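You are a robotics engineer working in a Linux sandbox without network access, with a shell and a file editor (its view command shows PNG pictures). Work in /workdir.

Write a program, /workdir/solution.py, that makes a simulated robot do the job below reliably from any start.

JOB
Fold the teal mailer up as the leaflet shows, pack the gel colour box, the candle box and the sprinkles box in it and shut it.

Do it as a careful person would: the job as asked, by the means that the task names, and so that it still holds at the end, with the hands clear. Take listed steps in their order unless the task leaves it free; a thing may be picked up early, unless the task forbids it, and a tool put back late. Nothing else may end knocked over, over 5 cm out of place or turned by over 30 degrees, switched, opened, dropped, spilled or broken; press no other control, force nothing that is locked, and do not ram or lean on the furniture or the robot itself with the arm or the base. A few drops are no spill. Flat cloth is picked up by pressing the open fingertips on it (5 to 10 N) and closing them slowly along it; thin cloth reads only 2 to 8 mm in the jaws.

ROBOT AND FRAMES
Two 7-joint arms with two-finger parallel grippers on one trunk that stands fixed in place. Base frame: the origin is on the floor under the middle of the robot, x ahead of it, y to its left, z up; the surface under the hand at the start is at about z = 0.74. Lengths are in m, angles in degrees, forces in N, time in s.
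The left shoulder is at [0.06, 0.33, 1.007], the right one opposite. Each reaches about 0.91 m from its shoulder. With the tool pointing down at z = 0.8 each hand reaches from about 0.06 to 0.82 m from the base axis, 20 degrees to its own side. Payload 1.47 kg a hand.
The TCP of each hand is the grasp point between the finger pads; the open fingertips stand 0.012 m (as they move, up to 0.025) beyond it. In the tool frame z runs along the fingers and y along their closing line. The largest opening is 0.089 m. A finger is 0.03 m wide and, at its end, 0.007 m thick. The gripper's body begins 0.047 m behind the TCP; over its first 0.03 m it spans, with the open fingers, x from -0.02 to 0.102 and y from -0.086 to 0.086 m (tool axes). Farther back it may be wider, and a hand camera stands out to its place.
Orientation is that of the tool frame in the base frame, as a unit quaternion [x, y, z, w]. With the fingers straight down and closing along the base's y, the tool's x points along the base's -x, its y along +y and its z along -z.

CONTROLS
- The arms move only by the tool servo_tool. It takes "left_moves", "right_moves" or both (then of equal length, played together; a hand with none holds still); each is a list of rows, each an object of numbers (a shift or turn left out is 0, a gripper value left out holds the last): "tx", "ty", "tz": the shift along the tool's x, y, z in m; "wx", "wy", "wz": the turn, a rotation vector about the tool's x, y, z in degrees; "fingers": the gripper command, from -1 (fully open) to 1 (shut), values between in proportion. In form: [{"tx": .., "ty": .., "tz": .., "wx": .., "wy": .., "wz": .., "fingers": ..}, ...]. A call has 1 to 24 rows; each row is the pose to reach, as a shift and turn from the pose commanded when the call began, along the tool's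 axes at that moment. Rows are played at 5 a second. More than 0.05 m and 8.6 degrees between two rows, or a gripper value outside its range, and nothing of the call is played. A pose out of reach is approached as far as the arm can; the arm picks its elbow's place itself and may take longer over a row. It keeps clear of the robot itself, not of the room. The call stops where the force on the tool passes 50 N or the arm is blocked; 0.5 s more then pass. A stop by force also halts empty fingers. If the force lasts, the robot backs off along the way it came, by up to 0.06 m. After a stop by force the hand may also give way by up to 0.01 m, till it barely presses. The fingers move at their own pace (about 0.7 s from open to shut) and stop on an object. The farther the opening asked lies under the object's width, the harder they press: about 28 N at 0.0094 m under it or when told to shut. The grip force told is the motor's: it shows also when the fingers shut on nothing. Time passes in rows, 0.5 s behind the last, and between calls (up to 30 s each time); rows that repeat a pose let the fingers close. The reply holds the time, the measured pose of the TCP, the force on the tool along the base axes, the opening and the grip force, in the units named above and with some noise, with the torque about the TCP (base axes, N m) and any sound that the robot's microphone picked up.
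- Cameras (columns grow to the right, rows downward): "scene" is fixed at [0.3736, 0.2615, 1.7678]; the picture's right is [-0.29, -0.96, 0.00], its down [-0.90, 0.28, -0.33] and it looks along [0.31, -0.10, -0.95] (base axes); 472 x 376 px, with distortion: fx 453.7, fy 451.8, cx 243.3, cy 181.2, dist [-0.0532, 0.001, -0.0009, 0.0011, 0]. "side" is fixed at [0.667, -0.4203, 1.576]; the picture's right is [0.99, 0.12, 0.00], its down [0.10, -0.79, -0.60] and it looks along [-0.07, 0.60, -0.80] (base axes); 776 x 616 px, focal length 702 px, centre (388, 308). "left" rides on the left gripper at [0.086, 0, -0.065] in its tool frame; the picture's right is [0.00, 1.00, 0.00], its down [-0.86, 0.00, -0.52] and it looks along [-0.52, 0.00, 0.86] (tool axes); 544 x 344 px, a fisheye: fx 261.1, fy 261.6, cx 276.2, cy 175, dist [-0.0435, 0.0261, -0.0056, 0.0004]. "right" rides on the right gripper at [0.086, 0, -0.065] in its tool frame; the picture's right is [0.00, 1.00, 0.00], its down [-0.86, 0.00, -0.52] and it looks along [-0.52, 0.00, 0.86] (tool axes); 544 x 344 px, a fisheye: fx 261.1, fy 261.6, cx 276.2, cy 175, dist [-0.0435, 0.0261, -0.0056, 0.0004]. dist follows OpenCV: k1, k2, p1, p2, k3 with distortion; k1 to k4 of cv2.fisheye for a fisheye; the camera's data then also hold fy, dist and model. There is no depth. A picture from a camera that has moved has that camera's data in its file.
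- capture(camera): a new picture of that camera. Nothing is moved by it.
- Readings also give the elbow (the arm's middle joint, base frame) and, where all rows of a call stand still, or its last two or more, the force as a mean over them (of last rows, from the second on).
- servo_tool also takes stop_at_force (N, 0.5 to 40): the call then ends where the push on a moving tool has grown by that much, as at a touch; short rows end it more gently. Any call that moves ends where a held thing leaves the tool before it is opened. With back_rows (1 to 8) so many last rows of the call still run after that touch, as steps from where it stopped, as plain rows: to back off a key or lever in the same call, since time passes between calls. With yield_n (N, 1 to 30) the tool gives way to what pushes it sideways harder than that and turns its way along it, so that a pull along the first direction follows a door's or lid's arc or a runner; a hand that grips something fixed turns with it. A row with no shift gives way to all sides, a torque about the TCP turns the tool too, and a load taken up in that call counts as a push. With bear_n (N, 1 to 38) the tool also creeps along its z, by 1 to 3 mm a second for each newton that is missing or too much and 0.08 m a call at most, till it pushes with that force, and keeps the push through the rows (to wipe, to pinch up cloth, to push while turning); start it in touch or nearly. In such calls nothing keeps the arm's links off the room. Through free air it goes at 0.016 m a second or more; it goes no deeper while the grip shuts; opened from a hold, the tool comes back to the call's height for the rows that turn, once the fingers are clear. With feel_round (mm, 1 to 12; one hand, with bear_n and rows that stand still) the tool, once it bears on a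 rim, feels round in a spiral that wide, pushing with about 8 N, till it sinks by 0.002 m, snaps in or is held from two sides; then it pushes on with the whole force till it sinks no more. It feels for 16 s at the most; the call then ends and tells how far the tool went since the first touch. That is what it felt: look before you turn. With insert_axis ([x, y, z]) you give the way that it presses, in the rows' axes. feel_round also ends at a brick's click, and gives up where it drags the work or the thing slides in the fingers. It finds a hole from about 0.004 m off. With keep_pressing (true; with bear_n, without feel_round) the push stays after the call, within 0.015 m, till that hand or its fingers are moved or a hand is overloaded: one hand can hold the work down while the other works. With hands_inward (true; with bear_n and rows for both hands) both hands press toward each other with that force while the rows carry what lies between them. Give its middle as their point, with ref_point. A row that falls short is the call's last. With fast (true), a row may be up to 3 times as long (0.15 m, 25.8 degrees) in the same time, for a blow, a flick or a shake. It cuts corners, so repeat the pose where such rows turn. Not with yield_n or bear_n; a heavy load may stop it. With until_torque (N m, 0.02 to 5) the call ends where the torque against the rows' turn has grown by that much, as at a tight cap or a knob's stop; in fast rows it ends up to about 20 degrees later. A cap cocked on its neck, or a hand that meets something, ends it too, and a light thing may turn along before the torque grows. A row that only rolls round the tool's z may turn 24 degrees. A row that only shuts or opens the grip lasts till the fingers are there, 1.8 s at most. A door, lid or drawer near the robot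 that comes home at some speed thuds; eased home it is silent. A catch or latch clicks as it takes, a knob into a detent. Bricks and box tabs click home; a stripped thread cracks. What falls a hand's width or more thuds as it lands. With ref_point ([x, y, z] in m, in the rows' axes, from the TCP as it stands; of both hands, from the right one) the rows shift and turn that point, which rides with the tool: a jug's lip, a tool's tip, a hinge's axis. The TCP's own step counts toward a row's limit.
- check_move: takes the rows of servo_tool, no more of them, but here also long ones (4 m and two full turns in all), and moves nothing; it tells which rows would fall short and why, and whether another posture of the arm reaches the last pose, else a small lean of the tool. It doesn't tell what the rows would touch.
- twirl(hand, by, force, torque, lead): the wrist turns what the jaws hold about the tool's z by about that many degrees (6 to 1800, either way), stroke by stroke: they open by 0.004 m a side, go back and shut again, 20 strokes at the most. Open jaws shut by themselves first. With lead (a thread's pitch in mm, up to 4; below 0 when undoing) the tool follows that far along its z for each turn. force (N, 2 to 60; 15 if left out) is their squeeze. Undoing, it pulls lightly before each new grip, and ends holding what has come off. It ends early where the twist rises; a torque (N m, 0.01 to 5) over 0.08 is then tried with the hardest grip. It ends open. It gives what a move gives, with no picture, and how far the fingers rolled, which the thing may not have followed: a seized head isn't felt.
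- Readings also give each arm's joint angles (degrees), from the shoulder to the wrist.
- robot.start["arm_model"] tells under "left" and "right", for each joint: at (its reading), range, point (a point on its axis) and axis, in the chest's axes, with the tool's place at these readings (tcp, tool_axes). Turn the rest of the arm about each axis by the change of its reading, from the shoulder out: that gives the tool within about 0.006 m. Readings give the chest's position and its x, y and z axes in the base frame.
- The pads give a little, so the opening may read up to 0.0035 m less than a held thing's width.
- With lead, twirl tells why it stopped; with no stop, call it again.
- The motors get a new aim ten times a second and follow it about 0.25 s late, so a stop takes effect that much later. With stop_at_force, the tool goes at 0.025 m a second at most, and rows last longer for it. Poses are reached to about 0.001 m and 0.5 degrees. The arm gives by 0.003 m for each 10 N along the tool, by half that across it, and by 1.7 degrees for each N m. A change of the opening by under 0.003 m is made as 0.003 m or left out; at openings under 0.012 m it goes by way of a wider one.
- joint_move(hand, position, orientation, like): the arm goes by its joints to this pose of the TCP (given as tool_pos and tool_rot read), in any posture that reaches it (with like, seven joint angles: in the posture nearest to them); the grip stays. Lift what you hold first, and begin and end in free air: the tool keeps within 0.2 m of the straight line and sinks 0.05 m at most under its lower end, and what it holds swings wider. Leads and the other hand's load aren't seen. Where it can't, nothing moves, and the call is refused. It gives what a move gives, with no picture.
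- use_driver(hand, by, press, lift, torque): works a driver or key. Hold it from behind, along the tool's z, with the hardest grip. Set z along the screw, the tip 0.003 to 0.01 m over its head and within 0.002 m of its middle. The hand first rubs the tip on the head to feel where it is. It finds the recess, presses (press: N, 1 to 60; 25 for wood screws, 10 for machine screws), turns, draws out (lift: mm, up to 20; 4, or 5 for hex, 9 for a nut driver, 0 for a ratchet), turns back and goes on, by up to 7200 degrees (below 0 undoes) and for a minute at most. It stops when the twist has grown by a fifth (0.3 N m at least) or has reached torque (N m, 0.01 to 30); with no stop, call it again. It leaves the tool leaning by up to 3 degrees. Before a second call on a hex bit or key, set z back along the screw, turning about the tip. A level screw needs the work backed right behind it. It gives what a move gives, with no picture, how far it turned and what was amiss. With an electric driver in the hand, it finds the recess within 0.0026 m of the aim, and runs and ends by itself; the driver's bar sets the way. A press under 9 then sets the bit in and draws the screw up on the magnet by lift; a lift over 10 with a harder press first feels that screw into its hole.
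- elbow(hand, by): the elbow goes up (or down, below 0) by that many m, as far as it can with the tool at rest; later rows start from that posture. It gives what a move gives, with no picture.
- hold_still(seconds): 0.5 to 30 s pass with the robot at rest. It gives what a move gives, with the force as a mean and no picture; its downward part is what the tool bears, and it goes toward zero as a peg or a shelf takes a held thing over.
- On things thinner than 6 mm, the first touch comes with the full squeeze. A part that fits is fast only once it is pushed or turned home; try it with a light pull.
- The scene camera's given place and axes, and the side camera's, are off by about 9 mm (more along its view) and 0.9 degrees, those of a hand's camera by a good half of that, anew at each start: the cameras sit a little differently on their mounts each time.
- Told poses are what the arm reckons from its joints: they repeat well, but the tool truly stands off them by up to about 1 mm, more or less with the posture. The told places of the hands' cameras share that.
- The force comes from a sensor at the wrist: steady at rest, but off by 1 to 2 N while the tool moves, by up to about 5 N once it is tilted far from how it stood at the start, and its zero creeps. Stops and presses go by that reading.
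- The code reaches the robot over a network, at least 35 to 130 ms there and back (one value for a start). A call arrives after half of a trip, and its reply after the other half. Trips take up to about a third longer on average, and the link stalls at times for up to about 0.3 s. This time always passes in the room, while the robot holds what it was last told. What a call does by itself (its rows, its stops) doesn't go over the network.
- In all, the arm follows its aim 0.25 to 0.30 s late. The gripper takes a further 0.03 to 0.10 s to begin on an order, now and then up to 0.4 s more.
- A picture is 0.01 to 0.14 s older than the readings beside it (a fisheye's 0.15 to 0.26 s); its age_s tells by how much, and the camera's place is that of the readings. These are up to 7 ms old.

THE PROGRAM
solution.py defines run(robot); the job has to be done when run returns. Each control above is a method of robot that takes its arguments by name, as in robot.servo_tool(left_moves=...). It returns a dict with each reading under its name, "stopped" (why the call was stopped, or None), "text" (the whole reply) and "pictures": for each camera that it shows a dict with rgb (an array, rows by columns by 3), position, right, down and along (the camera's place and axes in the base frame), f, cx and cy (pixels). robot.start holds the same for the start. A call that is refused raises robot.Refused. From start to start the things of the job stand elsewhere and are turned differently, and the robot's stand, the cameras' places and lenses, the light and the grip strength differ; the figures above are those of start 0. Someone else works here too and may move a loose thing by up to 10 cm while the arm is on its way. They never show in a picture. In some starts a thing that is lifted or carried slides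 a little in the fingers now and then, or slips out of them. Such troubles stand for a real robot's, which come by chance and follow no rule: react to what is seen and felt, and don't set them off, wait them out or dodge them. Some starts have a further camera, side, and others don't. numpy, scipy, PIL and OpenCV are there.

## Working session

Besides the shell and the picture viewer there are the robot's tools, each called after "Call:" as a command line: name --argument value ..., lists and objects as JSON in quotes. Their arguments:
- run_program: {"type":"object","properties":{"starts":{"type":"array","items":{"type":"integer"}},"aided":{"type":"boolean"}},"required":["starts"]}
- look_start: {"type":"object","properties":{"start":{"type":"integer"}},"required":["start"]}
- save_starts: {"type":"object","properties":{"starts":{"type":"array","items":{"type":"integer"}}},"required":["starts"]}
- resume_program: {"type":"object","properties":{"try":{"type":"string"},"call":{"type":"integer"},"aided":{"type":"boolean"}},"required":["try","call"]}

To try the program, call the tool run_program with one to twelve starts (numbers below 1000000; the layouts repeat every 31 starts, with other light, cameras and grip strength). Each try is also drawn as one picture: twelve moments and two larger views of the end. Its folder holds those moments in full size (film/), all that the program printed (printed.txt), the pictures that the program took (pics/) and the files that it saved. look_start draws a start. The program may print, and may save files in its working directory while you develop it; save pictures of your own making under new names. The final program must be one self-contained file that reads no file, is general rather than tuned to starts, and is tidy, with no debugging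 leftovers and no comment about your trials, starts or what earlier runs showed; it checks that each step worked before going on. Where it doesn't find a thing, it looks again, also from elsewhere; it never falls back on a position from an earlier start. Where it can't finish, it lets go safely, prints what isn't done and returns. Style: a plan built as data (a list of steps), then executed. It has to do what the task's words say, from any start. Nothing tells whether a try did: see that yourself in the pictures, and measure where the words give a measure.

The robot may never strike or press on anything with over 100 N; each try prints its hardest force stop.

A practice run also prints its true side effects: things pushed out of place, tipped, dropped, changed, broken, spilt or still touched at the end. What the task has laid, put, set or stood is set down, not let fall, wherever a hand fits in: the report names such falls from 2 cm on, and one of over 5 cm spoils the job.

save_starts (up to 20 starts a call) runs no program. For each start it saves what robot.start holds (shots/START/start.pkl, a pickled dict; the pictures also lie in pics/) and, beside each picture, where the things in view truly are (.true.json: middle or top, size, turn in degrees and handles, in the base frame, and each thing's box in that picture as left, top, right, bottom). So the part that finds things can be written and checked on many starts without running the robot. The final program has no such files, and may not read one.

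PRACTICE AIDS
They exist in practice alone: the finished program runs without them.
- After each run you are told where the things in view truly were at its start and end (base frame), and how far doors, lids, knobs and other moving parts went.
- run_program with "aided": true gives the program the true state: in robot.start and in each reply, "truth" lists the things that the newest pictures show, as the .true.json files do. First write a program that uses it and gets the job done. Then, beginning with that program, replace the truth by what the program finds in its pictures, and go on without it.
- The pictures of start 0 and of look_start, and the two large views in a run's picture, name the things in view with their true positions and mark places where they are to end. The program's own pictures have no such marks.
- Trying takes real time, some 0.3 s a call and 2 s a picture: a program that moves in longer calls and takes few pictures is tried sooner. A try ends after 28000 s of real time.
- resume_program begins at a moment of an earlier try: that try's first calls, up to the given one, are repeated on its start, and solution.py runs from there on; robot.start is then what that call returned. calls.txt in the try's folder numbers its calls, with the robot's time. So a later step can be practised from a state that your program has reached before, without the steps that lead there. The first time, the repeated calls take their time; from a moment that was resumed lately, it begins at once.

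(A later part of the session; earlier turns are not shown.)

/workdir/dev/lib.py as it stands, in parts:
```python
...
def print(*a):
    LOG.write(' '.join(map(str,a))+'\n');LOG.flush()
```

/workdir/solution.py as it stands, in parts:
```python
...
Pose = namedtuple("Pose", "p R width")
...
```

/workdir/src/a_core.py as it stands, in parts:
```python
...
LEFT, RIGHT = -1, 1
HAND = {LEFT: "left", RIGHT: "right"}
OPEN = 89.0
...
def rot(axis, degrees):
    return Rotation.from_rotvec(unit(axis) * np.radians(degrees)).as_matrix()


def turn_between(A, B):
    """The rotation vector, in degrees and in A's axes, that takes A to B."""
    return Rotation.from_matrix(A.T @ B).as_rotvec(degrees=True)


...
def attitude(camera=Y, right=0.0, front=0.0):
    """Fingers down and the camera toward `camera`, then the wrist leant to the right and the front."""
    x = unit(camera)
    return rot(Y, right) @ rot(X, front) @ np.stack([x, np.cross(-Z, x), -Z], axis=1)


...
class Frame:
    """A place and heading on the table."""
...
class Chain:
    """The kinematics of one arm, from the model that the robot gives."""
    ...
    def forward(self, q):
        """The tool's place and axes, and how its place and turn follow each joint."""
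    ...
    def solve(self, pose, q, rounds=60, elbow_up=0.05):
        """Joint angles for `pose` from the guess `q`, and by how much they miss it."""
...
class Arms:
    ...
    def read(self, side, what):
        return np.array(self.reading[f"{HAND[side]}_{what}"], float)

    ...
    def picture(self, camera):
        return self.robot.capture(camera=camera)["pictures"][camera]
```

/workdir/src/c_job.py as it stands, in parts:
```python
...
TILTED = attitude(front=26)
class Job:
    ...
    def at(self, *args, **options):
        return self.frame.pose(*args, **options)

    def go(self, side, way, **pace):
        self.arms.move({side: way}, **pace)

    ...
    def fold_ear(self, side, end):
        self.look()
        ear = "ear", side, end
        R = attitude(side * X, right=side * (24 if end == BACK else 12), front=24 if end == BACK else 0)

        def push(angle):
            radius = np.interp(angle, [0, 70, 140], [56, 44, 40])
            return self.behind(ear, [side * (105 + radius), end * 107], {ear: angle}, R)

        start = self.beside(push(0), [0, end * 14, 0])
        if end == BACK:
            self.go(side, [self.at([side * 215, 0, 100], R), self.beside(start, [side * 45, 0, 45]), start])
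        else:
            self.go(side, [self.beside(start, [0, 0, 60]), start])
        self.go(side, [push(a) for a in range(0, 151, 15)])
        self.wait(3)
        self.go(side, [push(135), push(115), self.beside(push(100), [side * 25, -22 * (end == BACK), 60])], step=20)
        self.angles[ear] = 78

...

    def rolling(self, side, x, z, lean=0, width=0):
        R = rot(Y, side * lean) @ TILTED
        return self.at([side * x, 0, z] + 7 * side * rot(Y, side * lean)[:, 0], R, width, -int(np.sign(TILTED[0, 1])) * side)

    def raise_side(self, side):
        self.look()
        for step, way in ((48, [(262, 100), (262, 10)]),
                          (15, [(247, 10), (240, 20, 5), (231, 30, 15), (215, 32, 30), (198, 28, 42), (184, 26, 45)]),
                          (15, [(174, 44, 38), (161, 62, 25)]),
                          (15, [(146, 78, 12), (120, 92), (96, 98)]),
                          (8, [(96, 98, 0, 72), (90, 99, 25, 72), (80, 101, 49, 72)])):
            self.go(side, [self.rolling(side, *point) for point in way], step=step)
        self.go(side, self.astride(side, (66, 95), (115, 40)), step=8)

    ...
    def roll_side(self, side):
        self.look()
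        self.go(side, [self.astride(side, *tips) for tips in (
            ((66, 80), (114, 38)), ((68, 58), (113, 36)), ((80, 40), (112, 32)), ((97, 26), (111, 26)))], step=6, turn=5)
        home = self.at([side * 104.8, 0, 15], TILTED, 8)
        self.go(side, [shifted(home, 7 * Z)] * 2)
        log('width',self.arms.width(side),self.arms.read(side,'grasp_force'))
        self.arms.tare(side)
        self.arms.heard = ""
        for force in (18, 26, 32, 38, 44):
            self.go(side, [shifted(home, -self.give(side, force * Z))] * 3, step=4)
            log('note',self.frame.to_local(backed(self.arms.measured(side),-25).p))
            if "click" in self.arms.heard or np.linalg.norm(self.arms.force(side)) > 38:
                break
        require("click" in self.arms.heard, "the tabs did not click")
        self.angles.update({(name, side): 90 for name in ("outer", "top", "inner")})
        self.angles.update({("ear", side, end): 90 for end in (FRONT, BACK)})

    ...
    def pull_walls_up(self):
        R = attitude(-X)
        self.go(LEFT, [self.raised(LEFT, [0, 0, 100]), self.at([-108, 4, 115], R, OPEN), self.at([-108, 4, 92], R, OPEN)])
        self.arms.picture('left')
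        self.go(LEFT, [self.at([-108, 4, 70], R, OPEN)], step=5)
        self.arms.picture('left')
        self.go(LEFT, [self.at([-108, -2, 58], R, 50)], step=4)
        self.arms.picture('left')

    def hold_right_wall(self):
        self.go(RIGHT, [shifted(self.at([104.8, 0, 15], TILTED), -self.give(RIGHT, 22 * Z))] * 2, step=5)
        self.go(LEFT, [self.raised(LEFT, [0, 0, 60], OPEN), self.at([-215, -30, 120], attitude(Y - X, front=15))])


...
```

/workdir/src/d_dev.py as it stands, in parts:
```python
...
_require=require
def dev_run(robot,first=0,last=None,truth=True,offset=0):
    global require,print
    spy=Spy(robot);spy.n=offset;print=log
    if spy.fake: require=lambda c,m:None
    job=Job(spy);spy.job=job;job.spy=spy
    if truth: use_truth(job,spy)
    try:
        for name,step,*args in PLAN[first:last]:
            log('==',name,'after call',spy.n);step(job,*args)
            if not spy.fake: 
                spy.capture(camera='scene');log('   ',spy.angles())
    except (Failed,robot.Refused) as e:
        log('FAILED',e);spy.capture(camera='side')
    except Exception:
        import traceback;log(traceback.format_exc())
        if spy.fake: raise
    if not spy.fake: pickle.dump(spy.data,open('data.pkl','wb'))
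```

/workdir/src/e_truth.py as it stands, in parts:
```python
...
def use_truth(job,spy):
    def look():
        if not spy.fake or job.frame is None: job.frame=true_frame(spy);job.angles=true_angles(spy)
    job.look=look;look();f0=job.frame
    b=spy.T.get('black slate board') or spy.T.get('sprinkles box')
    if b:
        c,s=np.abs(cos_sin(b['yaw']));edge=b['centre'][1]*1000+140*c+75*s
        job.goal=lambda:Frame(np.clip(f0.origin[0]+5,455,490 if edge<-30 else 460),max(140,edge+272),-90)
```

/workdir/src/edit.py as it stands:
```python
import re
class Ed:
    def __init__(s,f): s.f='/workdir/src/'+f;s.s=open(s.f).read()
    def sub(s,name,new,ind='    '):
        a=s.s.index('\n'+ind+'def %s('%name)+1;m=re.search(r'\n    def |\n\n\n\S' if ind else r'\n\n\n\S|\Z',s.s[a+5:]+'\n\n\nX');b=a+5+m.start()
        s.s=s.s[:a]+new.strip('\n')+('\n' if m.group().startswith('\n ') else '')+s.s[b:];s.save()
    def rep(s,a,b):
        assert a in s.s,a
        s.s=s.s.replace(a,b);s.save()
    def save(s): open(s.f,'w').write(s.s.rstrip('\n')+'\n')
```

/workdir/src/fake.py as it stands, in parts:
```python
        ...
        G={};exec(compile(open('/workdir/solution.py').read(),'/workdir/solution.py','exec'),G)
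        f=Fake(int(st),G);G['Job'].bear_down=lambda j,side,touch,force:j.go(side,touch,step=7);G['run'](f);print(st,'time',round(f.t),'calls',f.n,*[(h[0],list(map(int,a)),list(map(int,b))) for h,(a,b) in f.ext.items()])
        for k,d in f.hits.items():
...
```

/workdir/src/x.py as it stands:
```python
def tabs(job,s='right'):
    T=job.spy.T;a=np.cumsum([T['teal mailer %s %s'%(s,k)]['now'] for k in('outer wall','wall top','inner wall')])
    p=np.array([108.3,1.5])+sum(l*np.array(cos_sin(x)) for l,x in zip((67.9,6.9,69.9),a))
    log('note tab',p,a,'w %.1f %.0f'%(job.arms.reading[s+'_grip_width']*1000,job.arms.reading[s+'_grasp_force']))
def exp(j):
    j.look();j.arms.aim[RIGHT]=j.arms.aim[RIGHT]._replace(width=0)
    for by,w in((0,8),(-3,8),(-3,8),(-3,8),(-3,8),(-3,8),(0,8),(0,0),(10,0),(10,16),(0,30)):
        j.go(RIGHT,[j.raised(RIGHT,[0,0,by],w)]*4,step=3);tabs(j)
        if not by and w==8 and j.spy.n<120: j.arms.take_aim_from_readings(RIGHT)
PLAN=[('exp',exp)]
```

Call:
resume_program --try "022_start14" --call 59 --aided true

```text
start 14: the program ran to its end; ended at 222 s after 34 calls; force stops 1, the hardest at 50 N; side effects: prize box is still touched; picture: runs/034_start14/film.png
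truly, at the start (base frame, m): teal mailer middle [0.506, 0.13, 0.741], turned -87.0 degrees; gel colour box middle [0.45, -0.387, 0.757], turned 148.0 degrees; teal mailer inside top [0.51, 0.13, 0.743], turned -87.0 degrees; candle box middle [0.552, -0.234, 0.757], turned 149.0 degrees; sprinkles box middle [0.501, -0.31, 0.758], turned 142.0 degrees; black slate board middle [0.501, -0.31, 0.744], turned 146.0 degrees; teal mailer front wall middle [0.406, 0.124, 0.741], turned to 0.0 degrees (shut 90.0, open 0.0); teal mailer right front ear middle [0.415, -0.011, 0.741], turned to -0.0 degrees (shut 90.0, open 0.0); teal mailer right outer wall middle [0.515, -0.012, 0.741], turned to 0.0 degrees (shut 90.0, open 0.0); teal mailer back wall middle [0.607, 0.136, 0.741], turned to -0.0 degrees (shut 90.0, open 0.0); teal mailer left front ear middle [0.399, 0.259, 0.741], turned to -0.0 degrees (shut 90.0, open 0.0); teal mailer right wall top middle [0.517, -0.05, 0.741], turned to 0.0 degrees (shut 90.0, open 0.0); teal mailer left outer wall middle [0.498, 0.272, 0.741], turned to 0.0 degrees (shut 90.0, open 0.0); teal mailer right back ear middle [0.613, 0.001, 0.741], turned to 0.0 degrees (shut 90.0, open 0.0); teal mailer right inner wall middle [0.519, -0.086, 0.741], turned to 0.0 degrees (shut 90.0, open 0.0); teal mailer left wall top middle [0.495, 0.309, 0.741], turned to 0.0 degrees (shut 90.0, open 0.0)
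truly, at the end (base frame, m): teal mailer middle [0.475, 0.163, 0.741], turned -88.0 degrees; gel colour box middle [0.45, -0.387, 0.757], turned 148.0 degrees; teal mailer inside top [0.479, 0.163, 0.743], turned -88.0 degrees; candle box middle [0.552, -0.234, 0.757], turned 149.0 degrees; sprinkles box middle [0.501, -0.31, 0.758], turned 142.0 degrees; teal mailer right inner wall middle [0.484, -0.053, 0.743], turned to 1.2 degrees (shut 90.0, open 0.0); teal mailer left front ear middle [0.422, 0.27, 0.782], turned to 81.7 degrees (shut 90.0, open 0.0); teal mailer left back ear middle [0.524, 0.274, 0.784], turned to 81.5 degrees (shut 90.0, open 0.0); teal mailer left outer wall middle [0.47, 0.305, 0.742], turned to 0.0 degrees (shut 90.0, open 0.0); teal mailer right wall top middle [0.482, -0.017, 0.742], turned to 1.1 degrees (shut 90.0, open 0.0); teal mailer front wall middle [0.398, 0.16, 0.773], turned to 71.1 degrees (shut 90.0, open 0.0); teal mailer back wall middle [0.556, 0.166, 0.773], turned to 65.6 degrees (shut 90.0, open 0.0); teal mailer left wall top middle [0.469, 0.343, 0.742], turned to 3.5 degrees (shut 90.0, open 0.0); teal mailer right outer wall middle [0.481, 0.021, 0.742], turned to 0.0 degrees (shut 90.0, open 0.0); teal mailer left inner wall middle [0.467, 0.377, 0.755], turned to 18.9 degrees (shut 90.0, open 0.0); teal mailer left lid wing middle [0.592, 0.29, 0.864], turned to 0.0 degrees (shut 90.0, open 0.0)
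truly, parts that move: teal mailer front wall turns from 90 (shut) to 0 (open) degrees: 0 at the start, 0 to 132.9 on the way, 71.1 at the end; teal mailer right front ear turns from 90 (shut) to 0 (open) degrees: -0 at the start, -0.5 to 153.5 on the way, 87.4 at the end; teal mailer right outer wall turns from 90 (shut) to 0 (open) degrees: 0 at the start, -0.6 to 1.8 on the way, 0 at the end; teal mailer back wall turns from 90 (shut) to 0 (open) degrees: -0 at the start, -1.6 to 132 on the way, 65.6 at the end; teal mailer left front ear turns from 90 (shut) to 0 (open) degrees: -0 at the start, -0 to 144.7 on the way, 81.7 at the end; teal mailer right wall top turns from 90 (shut) to 0 (open) degrees: 0 at the start, -0.1 to 1.1 on the way, 1.1 at the end; teal mailer left outer wall turns from 90 (shut) to 0 (open) degrees: 0 at the start, -0.7 to 8.4 on the way, 0 at the end; teal mailer right back ear turns from 90 (shut) to 0 (open) degrees: 0 at the start, -0.1 to 149.5 on the way, 84.6 at the end
```

```bash
cd /workdir/src; ./lg 034_start14 55 150; ./mos 034_start14 3 430 '*left'
```

```text
#56 t157 fold_ear:11 m477,164,741/-88/0 bw=73 lbe=3 liw=18 lwt=3 L -1,0,0 R -1,1,24
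#57 t161 fold_ear:14 bw=67 lbe=143 L 0,0,1 R 0,1,24
#58 t164 W fold_ear:15 L -1,0,0 R 0,1,24
#59 t166 fold_ear:16 bw=66 lbe=82 L 0,0,0 R 0,0,25
#61 t169 fold_ear:13 liw=19 L 0,0,0 R 0,1,24
#62 t172 fold_ear:14 fw=75 lfe=145 L -1,0,0 R 0,1,24
#63 t175 W fold_ear:15 fw=74 lfe=144 L -1,0,0 R 0,0,24
#64 t177 fold_ear:16 lfe=82 L 0,0,0 R 0,0,24
#66 t179 change_holds:2 m475,162,741/-88/0 L 0,0,0 R 1,1,0
#67 t181 hold:4 fw=73 L 0,0,0 R 1,1,-1
#68 t183 bear_down:3 L 1,-2,21 R 0,1,-1
#70 t187 fold_ear:11 m475,163,741/-88/0 lwt=4 rbe=3 L 1,-2,20 R 6,0,2
#71 t190 fold_ear:14 bw=68 rbe=150 L -1,-2,19 R 1,-1,0
#72 t193 W fold_ear:15 bw=67 rbe=149 L 0,-2,19 R 1,-1,0
#73 t196 fold_ear:16 bw=66 rbe=85 L 0,-2,19 R 0,-1,-1
#75 t198 fold_ear:13 L 0,-2,20 R 0,0,0
#76 t201 fold_ear:14 fw=72 rfe=154 L 0,-2,19 R 1,0,0
#77 t204 W fold_ear:15 rfe=153 L 0,-2,19 R 1,0,0
#78 t207 fold_ear:16 fw=71 rfe=87 L 0,-2,19 R 0,0,0
#80 t209 pry_right:1 L -1,-1,19 R 0,-1,0
#81 t211 pry_side:8 L 0,-1,18 R 2,-3,9
#82 t213 pry_side:11 L 0,-1,18 R 6,-7,25
#83 t215 pry_side:15 L -1,-1,18 R 16,-8,30
#84 t217 pry_side:18 L 0,-2,19 R 0,-1,0
#85 t219 pry_side:19 L 0,-2,19 R 0,-1,0
#86 t220 pry_side:20 L 0,-2,19 R 0,-1,0
#88 t222 raise_side:7 L 0,-1,3 R -1,-3,3 stopped in row 3 (right hand): the force on the tool passed its limit at 50 N (the readings are from after the stop); the command
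Traceback (most recent call last):
  File "/workdir/src/./mos", line 10, in <module>
    cv2.imwrite('/workdir/v/a.png',np.vstack([np.hstack(ims[i:i+cols]) for i in range(0,len(ims),cols)]))
                                   ~~~~~~~~~^^^^^^^^^^^^^^^^^^^^^^^^^^^^^^^^^^^^^^^^^^^^^^^^^^^^^^^^^^^^
    return _nx.concatenate(arrs, 0, dtype=dtype, casting=casting)
           ~~~~~~~~~~~~~~~^^^^^^^^^^^^^^^^^^^^^^^^^^^^^^^^^^^^^^^
ValueError: need at least one array to concatenate
```

View /workdir/v/a.png

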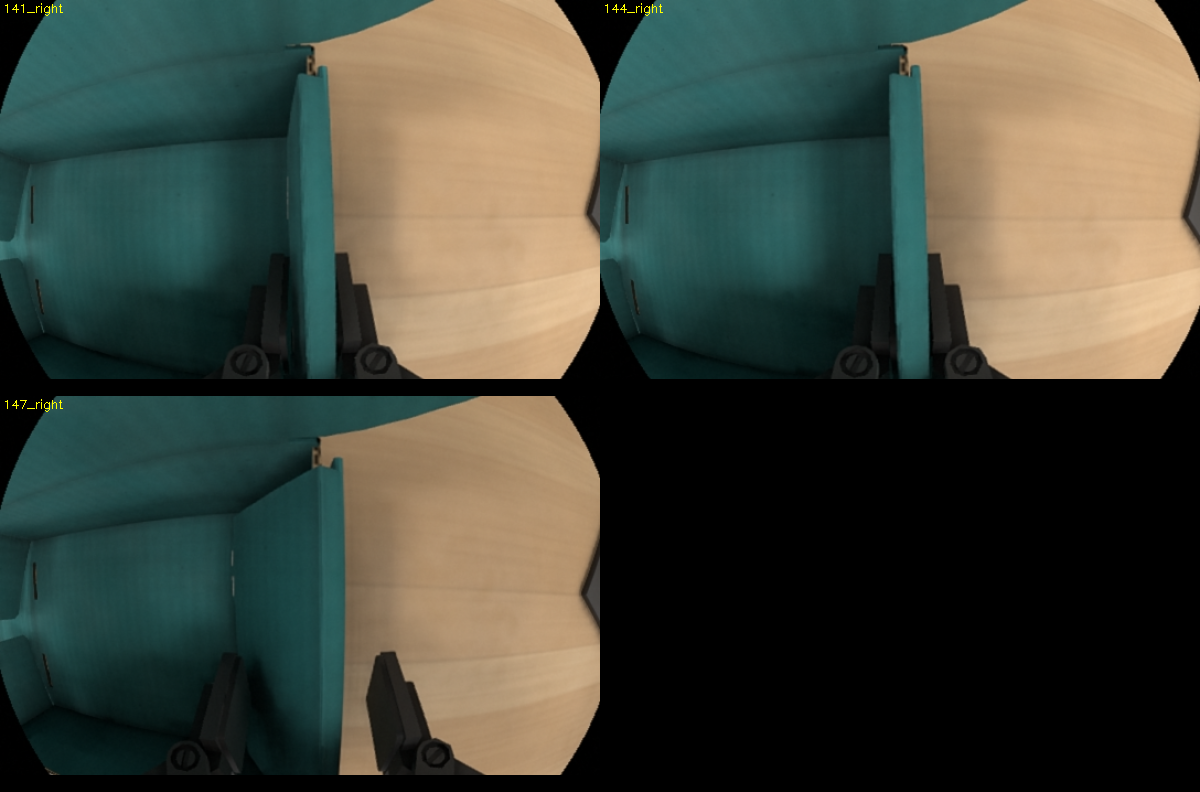

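```bash
cd /workdir/src; cat > rs <<'EOF'
#!/usr/bin/env python3
# usage: rs rundir call first last  (step names or numbers) [extra dev_run args]
import sys,pickle,os,numpy as np
run,call,first,last=sys.argv[1:5];extra=sys.argv[5:] 
D=[d for d in pickle.load(open(f'/workdir/runs/{run}/data.pkl','rb')) if d[0]>int(call)] or [pickle.load(open(f'/workdir/runs/{run}/data.pkl','rb'))[-1]]
aim={k:[np.asarray(x).tolist() for x in v] for k,v in D[0][3].items()}
os.system(f'/workdir/src/mk "{first},{last},offset={call},aim={aim},{",".join(extra)}"')
if os.environ.get('X'): os.system('cat /workdir/src/x.py >> /workdir/solution.py')
EOF
chmod +x rs; cat > /tmp/p.py <<'EOF'
from edit import Ed
e=Ed('d_dev.py')
e.rep("truth=True,offset=0):","truth=True,offset=0,aim=None):")
e.rep("    if truth: use_truth","    if aim: job.arms.aim={k:Pose(np.array(p),np.array(R),w) for k,(p,R,w) in aim.items()}\n    if truth: use_truth")
e=Ed('c_job.py')
e.rep("range(0, 151, 15)","range(0, 161, 16)")
e=Ed('mos')
e.rep("h=int(w*0.66)","os.system('rm -f /workdir/v/a.png')\nh=int(w*0.66)")
EOF
PYTHONPATH=. python3 /tmp/p.py; ./rs 022_start14 59 8 None
```

```text
(no output)
```

Call:
resume_program --try "022_start14" --call 59 --aided true

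```text
start 14: the program ran to its end; ended at 269 s after 68 calls; force stops 0; side effects: prize box right side is still touched; prize box right roll is still touched; prize box right inner is still touched; prize box left side is still touched; prize box left inner is still touched; picture: runs/035_start14/film.png
truly, at the start (base frame, m): teal mailer middle [0.506, 0.13, 0.741], turned -87.0 degrees; gel colour box middle [0.45, -0.387, 0.757], turned 148.0 degrees; teal mailer inside top [0.51, 0.13, 0.743], turned -87.0 degrees; candle box middle [0.552, -0.234, 0.757], turned 149.0 degrees; sprinkles box middle [0.501, -0.31, 0.758], turned 142.0 degrees; black slate board middle [0.501, -0.31, 0.744], turned 146.0 degrees; teal mailer front wall middle [0.406, 0.124, 0.741], turned to 0.0 degrees (shut 90.0, open 0.0); teal mailer right front ear middle [0.415, -0.011, 0.741], turned to -0.0 degrees (shut 90.0, open 0.0); teal mailer right outer wall middle [0.515, -0.012, 0.741], turned to 0.0 degrees (shut 90.0, open 0.0); teal mailer back wall middle [0.607, 0.136, 0.741], turned to -0.0 degrees (shut 90.0, open 0.0); teal mailer left front ear middle [0.399, 0.259, 0.741], turned to -0.0 degrees (shut 90.0, open 0.0); teal mailer right wall top middle [0.517, -0.05, 0.741], turned to 0.0 degrees (shut 90.0, open 0.0); teal mailer left outer wall middle [0.498, 0.272, 0.741], turned to 0.0 degrees (shut 90.0, open 0.0); teal mailer right back ear middle [0.613, 0.001, 0.741], turned to 0.0 degrees (shut 90.0, open 0.0); teal mailer right inner wall middle [0.519, -0.086, 0.741], turned to 0.0 degrees (shut 90.0, open 0.0); teal mailer left wall top middle [0.495, 0.309, 0.741], turned to 0.0 degrees (shut 90.0, open 0.0)
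truly, at the end (base frame, m): teal mailer middle [0.474, 0.166, 0.741], turned -88.0 degrees; gel colour box middle [0.45, -0.387, 0.757], turned 148.0 degrees; teal mailer inside top [0.478, 0.166, 0.743], turned -88.0 degrees; candle box middle [0.552, -0.234, 0.757], turned 149.0 degrees; sprinkles box middle [0.501, -0.31, 0.758], turned 142.0 degrees; teal mailer right inner wall middle [0.477, 0.064, 0.777], turned to 99.4 degrees (shut 90.0, open 0.0); teal mailer right outer wall middle [0.477, 0.057, 0.776], turned to 89.7 degrees (shut 90.0, open 0.0); teal mailer left inner wall middle [0.47, 0.259, 0.784], turned to 133.7 degrees (shut 90.0, open 0.0); teal mailer left wall top middle [0.47, 0.272, 0.813], turned to 26.8 degrees (shut 90.0, open 0.0); teal mailer left outer wall middle [0.47, 0.274, 0.776], turned to 90.4 degrees (shut 90.0, open 0.0); teal mailer right front ear middle [0.44, 0.059, 0.775], turned to 89.6 degrees (shut 90.0, open 0.0); teal mailer left front ear middle [0.432, 0.269, 0.775], turned to 90.1 degrees (shut 90.0, open 0.0); teal mailer right wall top middle [0.477, 0.061, 0.81], turned to 81.0 degrees (shut 90.0, open 0.0); teal mailer right back ear middle [0.515, 0.062, 0.776], turned to 89.6 degrees (shut 90.0, open 0.0); teal mailer left back ear middle [0.508, 0.272, 0.776], turned to 90.1 degrees (shut 90.0, open 0.0); teal mailer front wall middle [0.406, 0.163, 0.775], turned to 88.1 degrees (shut 90.0, open 0.0)
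truly, parts that move: teal mailer front wall turns from 90 (shut) to 0 (open) degrees: 0 at the start, 0 to 88.1 on the way, 88.1 at the end; teal mailer right front ear turns from 90 (shut) to 0 (open) degrees: -0 at the start, -0.5 to 155.1 on the way, 89.6 at the end; teal mailer right outer wall turns from 90 (shut) to 0 (open) degrees: 0 at the start, 0 to 91.5 on the way, 89.7 at the end; teal mailer back wall turns from 90 (shut) to 0 (open) degrees: -0 at the start, -0 to 86.8 on the way, 86.8 at the end; teal mailer left front ear turns from 90 (shut) to 0 (open) degrees: -0 at the start, -0 to 153.1 on the way, 90.1 at the end; teal mailer right wall top turns from 90 (shut) to 0 (open) degrees: 0 at the start, 0 to 81 on the way, 81 at the end; teal mailer left outer wall turns from 90 (shut) to 0 (open) degrees: 0 at the start, -0.2 to 90.4 on the way, 90.4 at the end; teal mailer right back ear turns from 90 (shut) to 0 (open) degrees: 0 at the start, -0.1 to 154.7 on the way, 89.6 at the end
```

```bash
cd /workdir/src; ./lg 035_start14 55 150 | grep -v "W fold\|pry_side:11"; ./mos 035_start14 3 430 '*left'
```

```text
#60 t157 fold_ear:11 m477,164,741/-88/0 bw=73 lbe=2 liw=18 lwt=3 L -1,0,0 R 0,1,24
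#61 t160 fold_ear:14 bw=65 lbe=152 L -1,0,0 R 0,1,24
#63 t166 fold_ear:16 bw=63 lbe=86 L 0,0,0 R 0,0,24
#65 t168 fold_ear:13 fw=79 liw=19 L 0,0,0 R 0,0,25
#66 t171 fold_ear:14 fw=72 lfe=153 L -1,0,0 R 0,1,24
#68 t176 fold_ear:16 lfe=87 L 0,0,0 R 0,1,24
#70 t178 change_holds:2 m475,162,741/-88/0 L 0,0,0 R 1,1,-1
#71 t180 hold:4 bw=64 L 0,0,0 R 1,1,0
#72 t182 bear_down:3 L 1,-2,21 R 1,1,-1
#74 t186 fold_ear:11 bw=65 rbe=5 L 1,-2,21 R 1,0,0
#75 t189 fold_ear:14 bw=60 rbe=155 L 1,-2,21 R 0,-1,0
#77 t195 fold_ear:16 rbe=88 L 1,-2,21 R 1,-1,0
#79 t197 fold_ear:13 L 1,-2,21 R 0,0,0
#80 t201 fold_ear:14 fw=68 rfe=155 L 1,-2,20 R 0,1,0
#82 t207 fold_ear:16 rfe=89 L 1,-2,21 R 0,-1,-1
#84 t209 pry_right:1 lwt=4 L 1,-2,20 R 0,-1,0
#85 t212 pry_side:8 L 1,-2,20 R 0,-1,0
#89 t216 pry_side:15 L 1,-2,20 R 5,-1,6
#90 t217 pry_side:15 L 1,-2,20 R 7,-1,5
#91 t219 pry_side:18 m475,163,741/-88/0 riw=27 rwt=17 L 0,-2,20 R 7,-2,4
#92 t220 pry_side:19 riw=66 rwt=16 L 0,-2,20 R 2,0,2
#93 t221 pry_side:20 riw=30 rwt=2 L -1,-3,21 R -1,-1,0
#95 t223 raise_side:7 L 0,-3,21 R 0,-2,0
#96 t225 raise_side:7 riw=66 row=4 rwt=16 L -1,-3,22 R 8,0,1
#97 t227 raise_side:7 riw=73 row=36 rwt=15 L -1,-2,21 R 5,0,2
#98 t229 raise_side:7 riw=57 row=79 rwt=9 L -1,-3,21 R 1,-2,0
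#99 t232 raise_side:7 riw=64 row=83 rwt=10 L -1,-2,21 R 1,1,1
#100 t233 raise_side:8 rbe=95 rfe=94 riw=61 row=92 rwt=9 L -1,-3,21 R 2,1,1
#102 t236 pull_walls_up:2 m475,164,741/-88/0 rbe=93 rfe=91 riw=63 row=90 L 0,0,0 R 1,-1,0
#104 t237 pull_walls_up:4 rbe=91 rfe=90 L -1,0,6 R 1,0,0
#106 t239 pull_walls_up:6 rbe=90 L 0,0,5 R 1,0,0
#109 t242 roll_side:2 m475,167,741/-88/0 lbe=88 lfe=89 riw=129 rwt=40 L 0,0,5 R -1,-2,9
#110 t243 roll_side:5 riw=123 rwt=53 L 0,0,4 R 3,-4,14
width 11.0 8.3
#111 t245 roll_side:10 m475,166,741/-88/0 fw=88 riw=120 rwt=59 L 0,0,6 R 2,-1,15
note [103.4 0. 17.1]
#112 t246 roll_side:10 riw=119 rwt=61 L 0,0,6 R 1,0,19
note [103.5 -0.1 16.6]
#113 t248 roll_side:10 riw=112 rwt=68 L 0,0,6 R 1,1,21
note [103.7 -0.3 15.6]
#114 t249 roll_side:10 lfe=88 riw=100 rwt=80 L 0,0,6 R 0,1,24 heard: click, click
note [103.7 -0.7 14.2]
#116 t250 hold_right_wall:1 lbe=87 L 0,0,4 R -2,3,10
#117 t252 hold_right_wall:2 m474,166,742/-88/0 bw=87 L -1,0,0 R 1,-1,16
#119 t256 raise_side:7 L 0,0,0 R 0,-1,16
#120 t258 raise_side:7 lbe=86 lfe=87 liw=60 low=6 lwt=15 L -6,0,1 R 1,-1,16
#121 t259 raise_side:7 m475,165,742/-88/0 liw=58 low=36 lwt=16 L -7,-1,4 R 2,-1,16
#122 t262 raise_side:7 m474,166,742/-88/0 lbe=89 lfe=89 liw=36 low=88 lwt=9 rwt=81 L -1,0,0 R 2,-1,17
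#123 t264 raise_side:7 m474,166,741/-88/0 lbe=90 lfe=90 liw=48 low=90 lwt=12 L -1,1,2 R 1,0,15
#124 t266 raise_side:8 m474,166,742/-88/0 liw=58 lwt=15 L -1,0,1 R 1,0,15
#126 t269 roll_side:2 m474,166,741/-88/0 liw=134 lwt=27 riw=99 L -2,-1,5 R 2,-1,15 left hand out of reach, approached as far as the arm can: row 11 (row 11: joint 1 at it
```

```bash
cd /workdir/src; cat > jl <<'EOF'
#!/usr/bin/env python3
import sys,pickle,numpy as np
D=pickle.load(open(f'/workdir/runs/{sys.argv[1]}/data.pkl','rb'));h=sys.argv[2];old=None
for d in D:
    if int(sys.argv[3])<=d[0]<=int(sys.argv[4]) and h+'_joint angles' in d[2]:
        q=np.array(d[2][h+'_joint angles'])
        if old is None or abs(q-old).max()>6: print(d[0],d[1],*q.round().astype(int),'|',*(np.array(d[2][h+'_elbow'])*1000).astype(int));old=q
        for l in d[2]['text'].split('\n'):
            if 'reach' in l: print(l)
EOF
chmod +x jl; ./jl 022_start14 left 0 55; ./jl 035_start14 left 0 200; ./mos 035_start14 3 430 '*left'
```

```text
1 park:2 -1 -27 1 137 1 70 -1 | -25 327 1292
4 make_handle:3 -2 2 0 133 0 45 2 | 123 332 1298
9 pry_side:8 -5 15 0 136 9 30 -9 | 185 339 1277
14 pry_side:18 -1 9 1 136 7 36 -2 | 156 331 1289
16 pry_side:20 -4 4 -1 134 7 42 -7 | 130 336 1296
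17 take_handle:6 2 9 1 135 0 35 6 | 160 326 1287
23 lift_tail:2 1 -8 0 157 -1 14 2 | 68 329 1305
25 lift_tail:5 1 0 0 147 0 24 1 | 111 328 1300
26 lift_tail:6 -1 -10 -1 143 0 38 -2 | 62 331 1305
28 hold:4 23 6 10 145 -2 29 -54 | 133 288 1293
32 kink_front:6 23 -1 11 145 0 36 -56 | 100 302 1300
35 hold:4 20 10 5 146 -66 7 2 | 153 290 1287
36 bear_down:3 24 14 0 142 -85 5 20 | 173 280 1278
46 raise_front:3 32 -21 -2 160 -2 41 -57 | 13 362 1299
50 raise_front:7 31 -7 -3 164 -1 22 -57 | 77 323 1304
51 raise_front:9 29 -6 -6 151 -1 34 -63 | 83 323 1304
52 raise_front:10 27 4 -8 142 1 34 -68 | 126 303 1296
54 raise_front:12 28 -16 -5 152 -2 44 -61 | 37 347 1303
60 fold_ear:11 0 16 -4 133 78 24 22 | 190 332 1273
61 fold_ear:14 8 10 3 140 90 15 23 | 159 313 1287
63 fold_ear:16 1 -11 -2 153 62 24 41 | 55 332 1304
65 fold_ear:13 -10 -10 6 159 24 34 67 | 60 324 1305
66 fold_ear:14 -3 -2 13 150 24 31 82 | 101 319 1301
68 fold_ear:16 -9 -9 6 144 18 46 77 | 66 324 1304
71 hold:4 -3 10 15 139 5 29 100 | 164 320 1286
102 pull_walls_up:2 -5 2 13 138 0 41 100 | 119 323 1299
117 hold_right_wall:2 -4 -20 -4 157 0 28 38 | 6 330 1300
119 raise_side:7 110 -16 -124 160 22 -16 -39 | 139 416 1280
120 raise_side:7 75 -50 -108 153 20 11 -46 | 48 569 1183
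121 raise_side:7 72 -29 -84 161 24 0 -33 | 66 475 1266
122 raise_side:7 -12 -14 22 162 -8 6 20 | 43 306 1303
123 raise_side:7 88 -20 -100 152 84 31 -79 | 109 438 1280
126 roll_side:2 176 -9 -160 139 147 -7 -129 | 156 319 1288
left hand out of reach, approached as far as the arm can: row 11 (row 11: joint 1 at its end (1 is at the shoulder); short by 0.002 m and 3.0 degrees)
```

View /workdir/v/a.png

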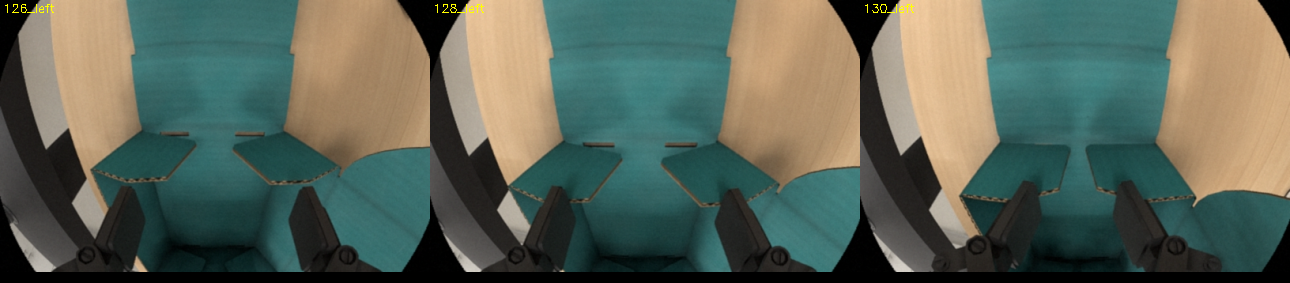

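```bash
cd /workdir/src; cat ../dev/kin.py; ls ../runs/035_start14; head -c 600 ../runs/035_start14/printed.txt
```

```text
class Arm:
    """Kinematics of one arm, from the model that the robot gives."""
    def __init__(s,start,hand):
        m=start['arm_model'][hand];C=np.array(start['chest axes']).T;o=np.array(start['chest position'])
        s.q0=np.array(m['at']);s.lo,s.hi=np.array(m['range']).T
        s.pt=np.array(m['point'])@C.T+o;s.ax=np.array(m['axis'])@C.T;s.ax/=np.linalg.norm(s.ax,axis=1)[:,None]
        s.tcp=C@m['tcp']+o;s.R0=Rot.from_quat(start[hand+'_tool_rot']).as_matrix()
    def fk(s,q):
        R=np.eye(3);t=np.zeros(3);pts=[];axs=[]
        for a,p,Q in zip(s.ax,s.pt,Rot.from_rotvec(s.ax*np.radians(q-s.q0)[:,None]).as_matrix()):
            pts.append(R@p+t);axs.append(R@a);t=t+R@(p-Q@p);R=R@Q
        return R@s.tcp+t,R@s.R0,np.array(pts),np.array(axs)
    def solve(s,p,R,q,swivel=None,n=60):
        q=np.array(q,float)
        for _ in range(n):
            p1,R1,pts,axs=s.fk(q)
            e=np.r_[p-p1,0.3*Rot.from_matrix(R@R1.T).as_rotvec()]
            J=np.r_[np.cross(axs,p1-pts).T,0.3*axs.T]
            miss=np.linalg.norm(e)
            if swivel is not None:
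                J=np.r_[J,0.05*np.eye(7)[2:3]];e=np.r_[e,0.05*np.radians(swivel-q[2])]
            d=np.degrees(np.linalg.solve(J.T@J+1e-4*np.eye(7),J.T@e))
            if np.abs(d).max()<0.01: break
            q=q+d*min(1,15/np.abs(d).max())
        return q,miss
    def posture(s,p,R,swivel=0.0):
        w=p-R[:,2]*0.25-s.pt[0]
        q=np.array([np.degrees(np.arctan2(w[1],w[0]))*s.ax[0,2],10,0,110,0,60,0.])
        R1=s.fk(q)[1];q[6]=np.degrees(np.arctan2(R1[:,1]@R[:,0],R1[:,0]@R[:,0]))*np.sign(s.ax[6]@s.R0[:,2])
        q,miss=s.solve(p,R,q,swivel)
        q[[0,2,4,6]]=(q[[0,2,4,6]]+180)%360-180
        return q,miss
calls.txt
data.pkl
film
film.png
log.txt
pics
printed.txt
solution.py
```

```bash
cd /workdir/src; cat > /tmp/ik.py <<'EOF'
exec(open('/workdir/src/clear.py').read())
st=pickle.load(open('/workdir/shots/14/start.pkl','rb'))
for side,h in HAND.items():
  ch=Chain(st,h)
  for run in ('035_start14',):
    D=[d for d in pickle.load(open(f'/workdir/runs/{run}/data.pkl','rb')) if h+'_joint angles' in d[2]]
    for a,b in zip(D,D[1:]):
        qa,qb=[np.array(d[2][h+'_joint angles']) for d in(a,b)]
        if abs(qa-qb).max()<15: continue
        (pa,Ra),(pb,Rb)=ch.forward(qa)[:2],ch.forward(qb)[:2];q=qa;tw=turn_between(Ra,Rb)
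        for f in np.linspace(0,1,20): q,m=ch.solve(Pose(pa+f*(pb-pa),Ra@Rotation.from_rotvec(tw*f,degrees=True).as_matrix(),0),q,10,0)
        print(h[0],b[0],*(qb-qa).round().astype(int),'| err',*(qb-q).round().astype(int))
EOF
python3 /tmp/ik.py
```

```text
l 63 -7 -21 -5 13 -28 9 18 | err 0 0 0 0 0 0 0
l 65 -11 1 8 6 -38 10 26 | err -1 0 1 0 0 0 0
l 71 6 19 8 -5 -14 -17 23 | err -2 0 2 0 -1 0 1
l 102 -3 -12 -1 -2 -3 16 -1 | err -1 0 1 0 0 0 0
l 117 1 -24 -17 18 2 -8 -63 | err 1 0 -1 0 -1 0 1
l 119 114 4 -120 3 22 -44 -77 | err 73 -29 -80 13 -85 -26 68
l 120 -35 -34 16 -7 -2 27 -8 | err 1 2 1 0 6 1 -5
l 121 -4 21 24 9 4 -11 13 | err 0 0 0 0 0 0 0
l 122 -84 15 106 0 -31 6 54 | err -1 0 2 0 2 0 -2
l 123 100 -6 -122 -10 92 25 -100 | err 9 31 -5 -6 45 28 -30
l 126 85 11 -61 -13 58 -35 -48 | err -3 0 1 -1 7 0 -8
r 70 -5 -23 -7 12 -10 15 11 | err 0 0 0 0 0 0 0
r 74 23 15 -10 -8 0 -38 96 | err -9 0 8 3 -17 -4 14
r 75 27 0 -18 -3 -1 2 16 | err 0 0 0 0 1 0 -1
r 77 2 -21 -6 18 -5 4 3 | err -1 0 1 0 -1 0 1
r 79 7 -1 -7 5 -15 23 13 | err 1 0 -1 0 0 0 0
r 80 2 13 1 -21 -2 7 7 | err 0 0 0 0 0 0 0
r 84 2 -13 0 18 -37 -11 -16 | err -1 0 1 0 0 0 0
r 85 5 23 -17 -2 -32 -34 -15 | err 2 0 -2 1 5 -1 -4
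r 95 3 13 -11 -2 -32 -10 29 | err -6 -1 5 -1 -5 2 4
r 96 -2 26 -8 0 23 -67 -3 | err -5 -3 5 1 0 3 -4
r 97 10 -22 -2 -3 -18 41 12 | err -1 0 1 0 1 1 -1
r 98 -30 -5 56 -17 20 57 -22 | err 2 0 -2 0 1 0 -1
r 99 24 20 -47 15 2 -88 15 | err 0 0 0 0 0 0 0
r 109 -11 -12 30 -14 -9 76 -8 | err -2 0 2 0 -2 1 1
```

```bash
cd /workdir/src; cat > /tmp/p.py <<'EOF'
from edit import Ed
e=Ed('c_job.py')
e.sub('rolling','''
    def rolling(self, side, x, z, lean=0, width=0):
        """The pose with the back of the inner fingertip this far from the middle and this high."""
        turn = rot(Y, side * lean)
        return self.at([side * x, -35, z] + 7 * side * turn[:, 0], turn @ attitude(front=12), width, -side)
''')
e.sub('astride','''
    def astride(self, side, inner, outer, y=-35, front=12):
        """The pose with the tips of the two pads at these (distance from the middle, height)."""
        (dx, dz), (x, z) = np.subtract(outer, inner), np.add(outer, inner) / 2
        R = attitude(right=-side * np.degrees(np.arctan2(dz, dx)), front=front)
        return self.at([side * x, y, z], R, np.hypot(dx, dz))
''')
e.rep("((80, 40), (112, 32)), ((97, 26), (111, 26)))","((80, 40), (112, 32)), ((97, 28), (111, 28), -10, 24))")
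e.rep("((66, 80), (114, 38)), ((68, 58), (113, 36))","((66, 77), (114, 38)), ((68, 55), (113, 36))")
e.rep("(66, 95), (115, 40)","(66, 93), (116, 39)")
e.rep("home = self.at([side * 104.8, 0, 15], TILTED, 8)","home = self.at([side * 104.8, -10, 14], TILTED, 8)")
e.rep("self.at([104.8, 0, 15], TILTED)","self.at([104.8, -10, 14], TILTED)")
e.rep("for force in (18, 26, 32, 38, 44)","for force in (26, 36, 44, 52, 60)")
e.rep("attitude(Y - X, front=15)","attitude(Y - X, front=8)")
e.rep("        self.arms.picture('left')\n","")
e.rep("self.at([-108, 4, 115], R, OPEN), self.at([-108, 4, 92], R, OPEN)","self.at([-108, 5, 115], R, OPEN), self.at([-108, 5, 88], R, OPEN)")
e.rep("""[self.at([-108, 4, 70], R, OPEN)], step=5)
        self.go(LEFT, [self.at([-108, -2, 58], R, 50)], step=4)""","""[self.at([-108, 5, 70], R, OPEN), self.at([-108, -2, 58], R, 46)], step=4)""")
e=Ed('fake.py')
e.rep("G['Job'].bear_down=","G['GOAL']=eval(os.environ.get('GOAL','None'));G['Job'].bear_down=")
e=Ed('e_truth.py')
e.rep("job.goal=lambda:Frame(","job.goal=lambda:Frame(*GOAL) if globals().get('GOAL') else Frame(")
EOF
PYTHONPATH=. python3 /tmp/p.py; ./mk "0,None"; for g in 455,140 490,140 455,220 490,220 455,295 490,295; do GOAL="($g,-90)" python3 fake.py 14; done
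```

```text
14 time 270 calls 111 ('l', [-113, -25, -26, 133, -79, -24, -75], [31, 16, 127, 165, 96, 56, 103]) ('r', [-19, -8, -48, 76, -71, -9, -72], [94, 65, 39, 150, 116, 61, 112])
14 time 269 calls 111 ('l', [-21, -17, -52, 131, -69, -20, -71], [65, 19, 25, 159, 89, 53, 103]) ('r', [-19, -3, -39, 63, -51, -6, -71], [84, 72, 47, 144, 110, 63, 113])
14 time 270 calls 111 ('l', [-21, -33, -33, 133, -98, -6, -137], [43, 17, 32, 172, 150, 62, 90]) ('r', [-13, 4, -55, 68, -25, -67, -78], [103, 70, 51, 140, 124, 56, 112])
14 time 270 calls 111 ('l', [-33, -24, -5, 129, -88, -26, -79], [18, 20, 43, 165, 80, 60, 92]) ('r', [-20, 8, -40, 53, -21, -69, -86], [85, 78, 79, 135, 114, 56, 114])
 call 90 roll_side ('r', 13, [57, 85, 64, 19, 92, -80, -104])
 call 91 roll_side ('r', 8, [58, 86, 64, 19, 91, -79, -102])
 call 92 roll_side ('r', 2, [55, 86, 63, 26, 90, -77, -97])
 call 97 hold_right_wall ('r', 3, [55, 86, 63, 26, 90, -77, -97])
14 time 271 calls 111 ('l', [-53, -36, -10, 127, -1, -14, -150], [11, 23, 30, 174, 145, 65, 83]) ('r', [-16, 9, -48, 18, -21, -79, -103], [101, 86, 73, 133, 92, 56, 120])
14 time 271 calls 111 ('l', [-50, -26, -7, 121, -3, -11, -140], [9, 26, 27, 167, 137, 64, 82]) ('r', [-15, 9, -40, 29, -21, -26, -35], [90, 90, 72, 129, 64, 56, 121])
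```

```bash
cd /workdir/src; ./rs 035_start14 94 14 None
```

```text
(no output)
```

Call:
resume_program --try "035_start14" --call 94 --aided true

```text
start 14: the program ran to its end; ended at 251 s after 19 calls; force stops 0; side effects: prize box front is still touched; prize box left front ear is still touched; prize box right side is still touched; prize box right inner is still touched; picture: runs/036_start14/film.png
truly, at the start (base frame, m): teal mailer middle [0.506, 0.13, 0.741], turned -87.0 degrees; gel colour box middle [0.45, -0.387, 0.757], turned 148.0 degrees; teal mailer inside top [0.51, 0.13, 0.743], turned -87.0 degrees; candle box middle [0.552, -0.234, 0.757], turned 149.0 degrees; sprinkles box middle [0.501, -0.31, 0.758], turned 142.0 degrees; black slate board middle [0.501, -0.31, 0.744], turned 146.0 degrees; teal mailer front wall middle [0.406, 0.124, 0.741], turned to 0.0 degrees (shut 90.0, open 0.0); teal mailer right front ear middle [0.415, -0.011, 0.741], turned to -0.0 degrees (shut 90.0, open 0.0); teal mailer right outer wall middle [0.515, -0.012, 0.741], turned to 0.0 degrees (shut 90.0, open 0.0); teal mailer back wall middle [0.607, 0.136, 0.741], turned to -0.0 degrees (shut 90.0, open 0.0); teal mailer left front ear middle [0.399, 0.259, 0.741], turned to -0.0 degrees (shut 90.0, open 0.0); teal mailer right wall top middle [0.517, -0.05, 0.741], turned to 0.0 degrees (shut 90.0, open 0.0); teal mailer left outer wall middle [0.498, 0.272, 0.741], turned to 0.0 degrees (shut 90.0, open 0.0); teal mailer right back ear middle [0.613, 0.001, 0.741], turned to 0.0 degrees (shut 90.0, open 0.0); teal mailer right inner wall middle [0.519, -0.086, 0.741], turned to 0.0 degrees (shut 90.0, open 0.0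); teal mailer left wall top middle [0.495, 0.309, 0.741], turned to 0.0 degrees (shut 90.0, open 0.0)
truly, at the end (base frame, m): teal mailer middle [0.487, 0.168, 0.742], turned -85.0 degrees; gel colour box middle [0.45, -0.387, 0.757], turned 148.0 degrees; teal mailer inside top [0.491, 0.168, 0.743], turned -85.0 degrees; candle box middle [0.552, -0.234, 0.757], turned 149.0 degrees; sprinkles box middle [0.501, -0.31, 0.758], turned 142.0 degrees; teal mailer right inner wall middle [0.496, 0.066, 0.779], turned to 118.9 degrees (shut 90.0, open 0.0); teal mailer right outer wall middle [0.496, 0.06, 0.776], turned to 90.4 degrees (shut 90.0, open 0.0); teal mailer right wall top middle [0.496, 0.064, 0.811], turned to 60.8 degrees (shut 90.0, open 0.0); teal mailer left front ear middle [0.439, 0.27, 0.776], turned to 87.7 degrees (shut 90.0, open 0.0); teal mailer left back ear middle [0.517, 0.278, 0.777], turned to 86.3 degrees (shut 90.0, open 0.0); teal mailer right back ear middle [0.536, 0.067, 0.777], turned to 90.0 degrees (shut 90.0, open 0.0); teal mailer left outer wall middle [0.474, 0.31, 0.742], turned to 0.0 degrees (shut 90.0, open 0.0); teal mailer left lid wing middle [0.555, 0.297, 0.876], turned to 0.0 degrees (shut 90.0, open 0.0); teal mailer front wall middle [0.418, 0.162, 0.775], turned to 86.7 degrees (shut 90.0, open 0.0); teal mailer left wall top middle [0.471, 0.347, 0.742], turned to 3.6 degrees (shut 90.0, open 0.0); teal mailer left inner wall middle [0.467, 0.381, 0.755], turned to 19.2 degrees (shut 90.0, open 0.0)
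truly, parts that move: teal mailer front wall turns from 90 (shut) to 0 (open) degrees: 0 at the start, 0 to 86.8 on the way, 86.7 at the end; teal mailer right front ear turns from 90 (shut) to 0 (open) degrees: -0 at the start, -0.5 to 155.1 on the way, 90 at the end; teal mailer right outer wall turns from 90 (shut) to 0 (open) degrees: 0 at the start, 0 to 97 on the way, 90.4 at the end; teal mailer back wall turns from 90 (shut) to 0 (open) degrees: -0 at the start, -0 to 73.2 on the way, 60.1 at the end; teal mailer left front ear turns from 90 (shut) to 0 (open) degrees: -0 at the start, -0 to 153.1 on the way, 87.7 at the end; teal mailer right wall top turns from 90 (shut) to 0 (open) degrees: 0 at the start, 0 to 60.8 on the way, 60.8 at the end; teal mailer left outer wall turns from 90 (shut) to 0 (open) degrees: 0 at the start, 0 to 0.1 on the way, 0 at the end; teal mailer right back ear turns from 90 (shut) to 0 (open) degrees: 0 at the start, -0.1 to 154.7 on the way, 90 at the end
```

```bash
cd /workdir/src; ./lg 036_start14 95 150
```

```text
#95 t223 raise_side:7 m475,163,741/-88/0 bw=60 fw=68 lbe=86 lfe=87 liw=19 lwt=4 rfe=89 riw=30 rwt=2 L -1,-3,21 R 0,-1,0
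#96 t225 raise_side:7 rbe=88 riw=63 row=7 rwt=14 L -1,-3,22 R 6,-1,1
#97 t227 raise_side:7 riw=60 row=37 L -1,-3,21 R 5,1,1
#98 t229 raise_side:7 riw=42 row=84 rwt=8 L -1,-3,22 R 0,-1,0
#99 t232 raise_side:7 rbe=93 rfe=93 riw=44 row=91 L -1,-2,21 R 2,-1,1
#100 t234 raise_side:8 rbe=104 rfe=108 riw=48 row=97 rwt=10 L -1,-2,21 R 3,0,0
#102 t235 pull_walls_up:2 m475,164,741/-88/0 rbe=102 rfe=105 riw=50 row=96 L 0,0,0 R 2,0,1
#103 t238 pull_walls_up:3 fw=86 lbe=87 rbe=94 rfe=97 riw=56 row=91 rwt=13 L -1,0,4 R 3,0,0
#105 t241 roll_side:2 m484,167,741/-85/0 fw=87 lbe=88 lfe=86 rbe=90 rfe=90 riw=127 row=90 rwt=40 L 0,0,3 R 1,-1,1 stopped in row 12 (left hand): the held thing left the t
#106 t242 roll_side:2 m485,168,741/-84/0 lfe=87 riw=126 rwt=45 L 0,0,3 R 0,-5,8
#107 t244 roll_side:5 m487,169,741/-84/0 lbe=86 riw=122 rwt=56 L -1,0,4 R 5,-6,16
width 12.200000000000001 10.2
#108 t246 roll_side:10 m487,168,742/-85/0 lfe=88 riw=119 rwt=60 L 0,0,4 R 0,2,25
note [103.5 -10.2 18.1]
#109 t248 roll_side:10 L 0,0,4 R -2,4,31
note [103.4 -10.2 18. ]
#110 t249 roll_side:10 rwt=61 L 0,0,4 R -3,4,36
note [103.5 -10.3 17.8]
#111 t250 roll_side:10 L 0,0,4 R -3,5,43
note [103.6 -10.6 17.5]
#112 t251 roll_side:10 L 0,0,4 R -1,5,48
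note [103.7 -11.1 17.3]
```

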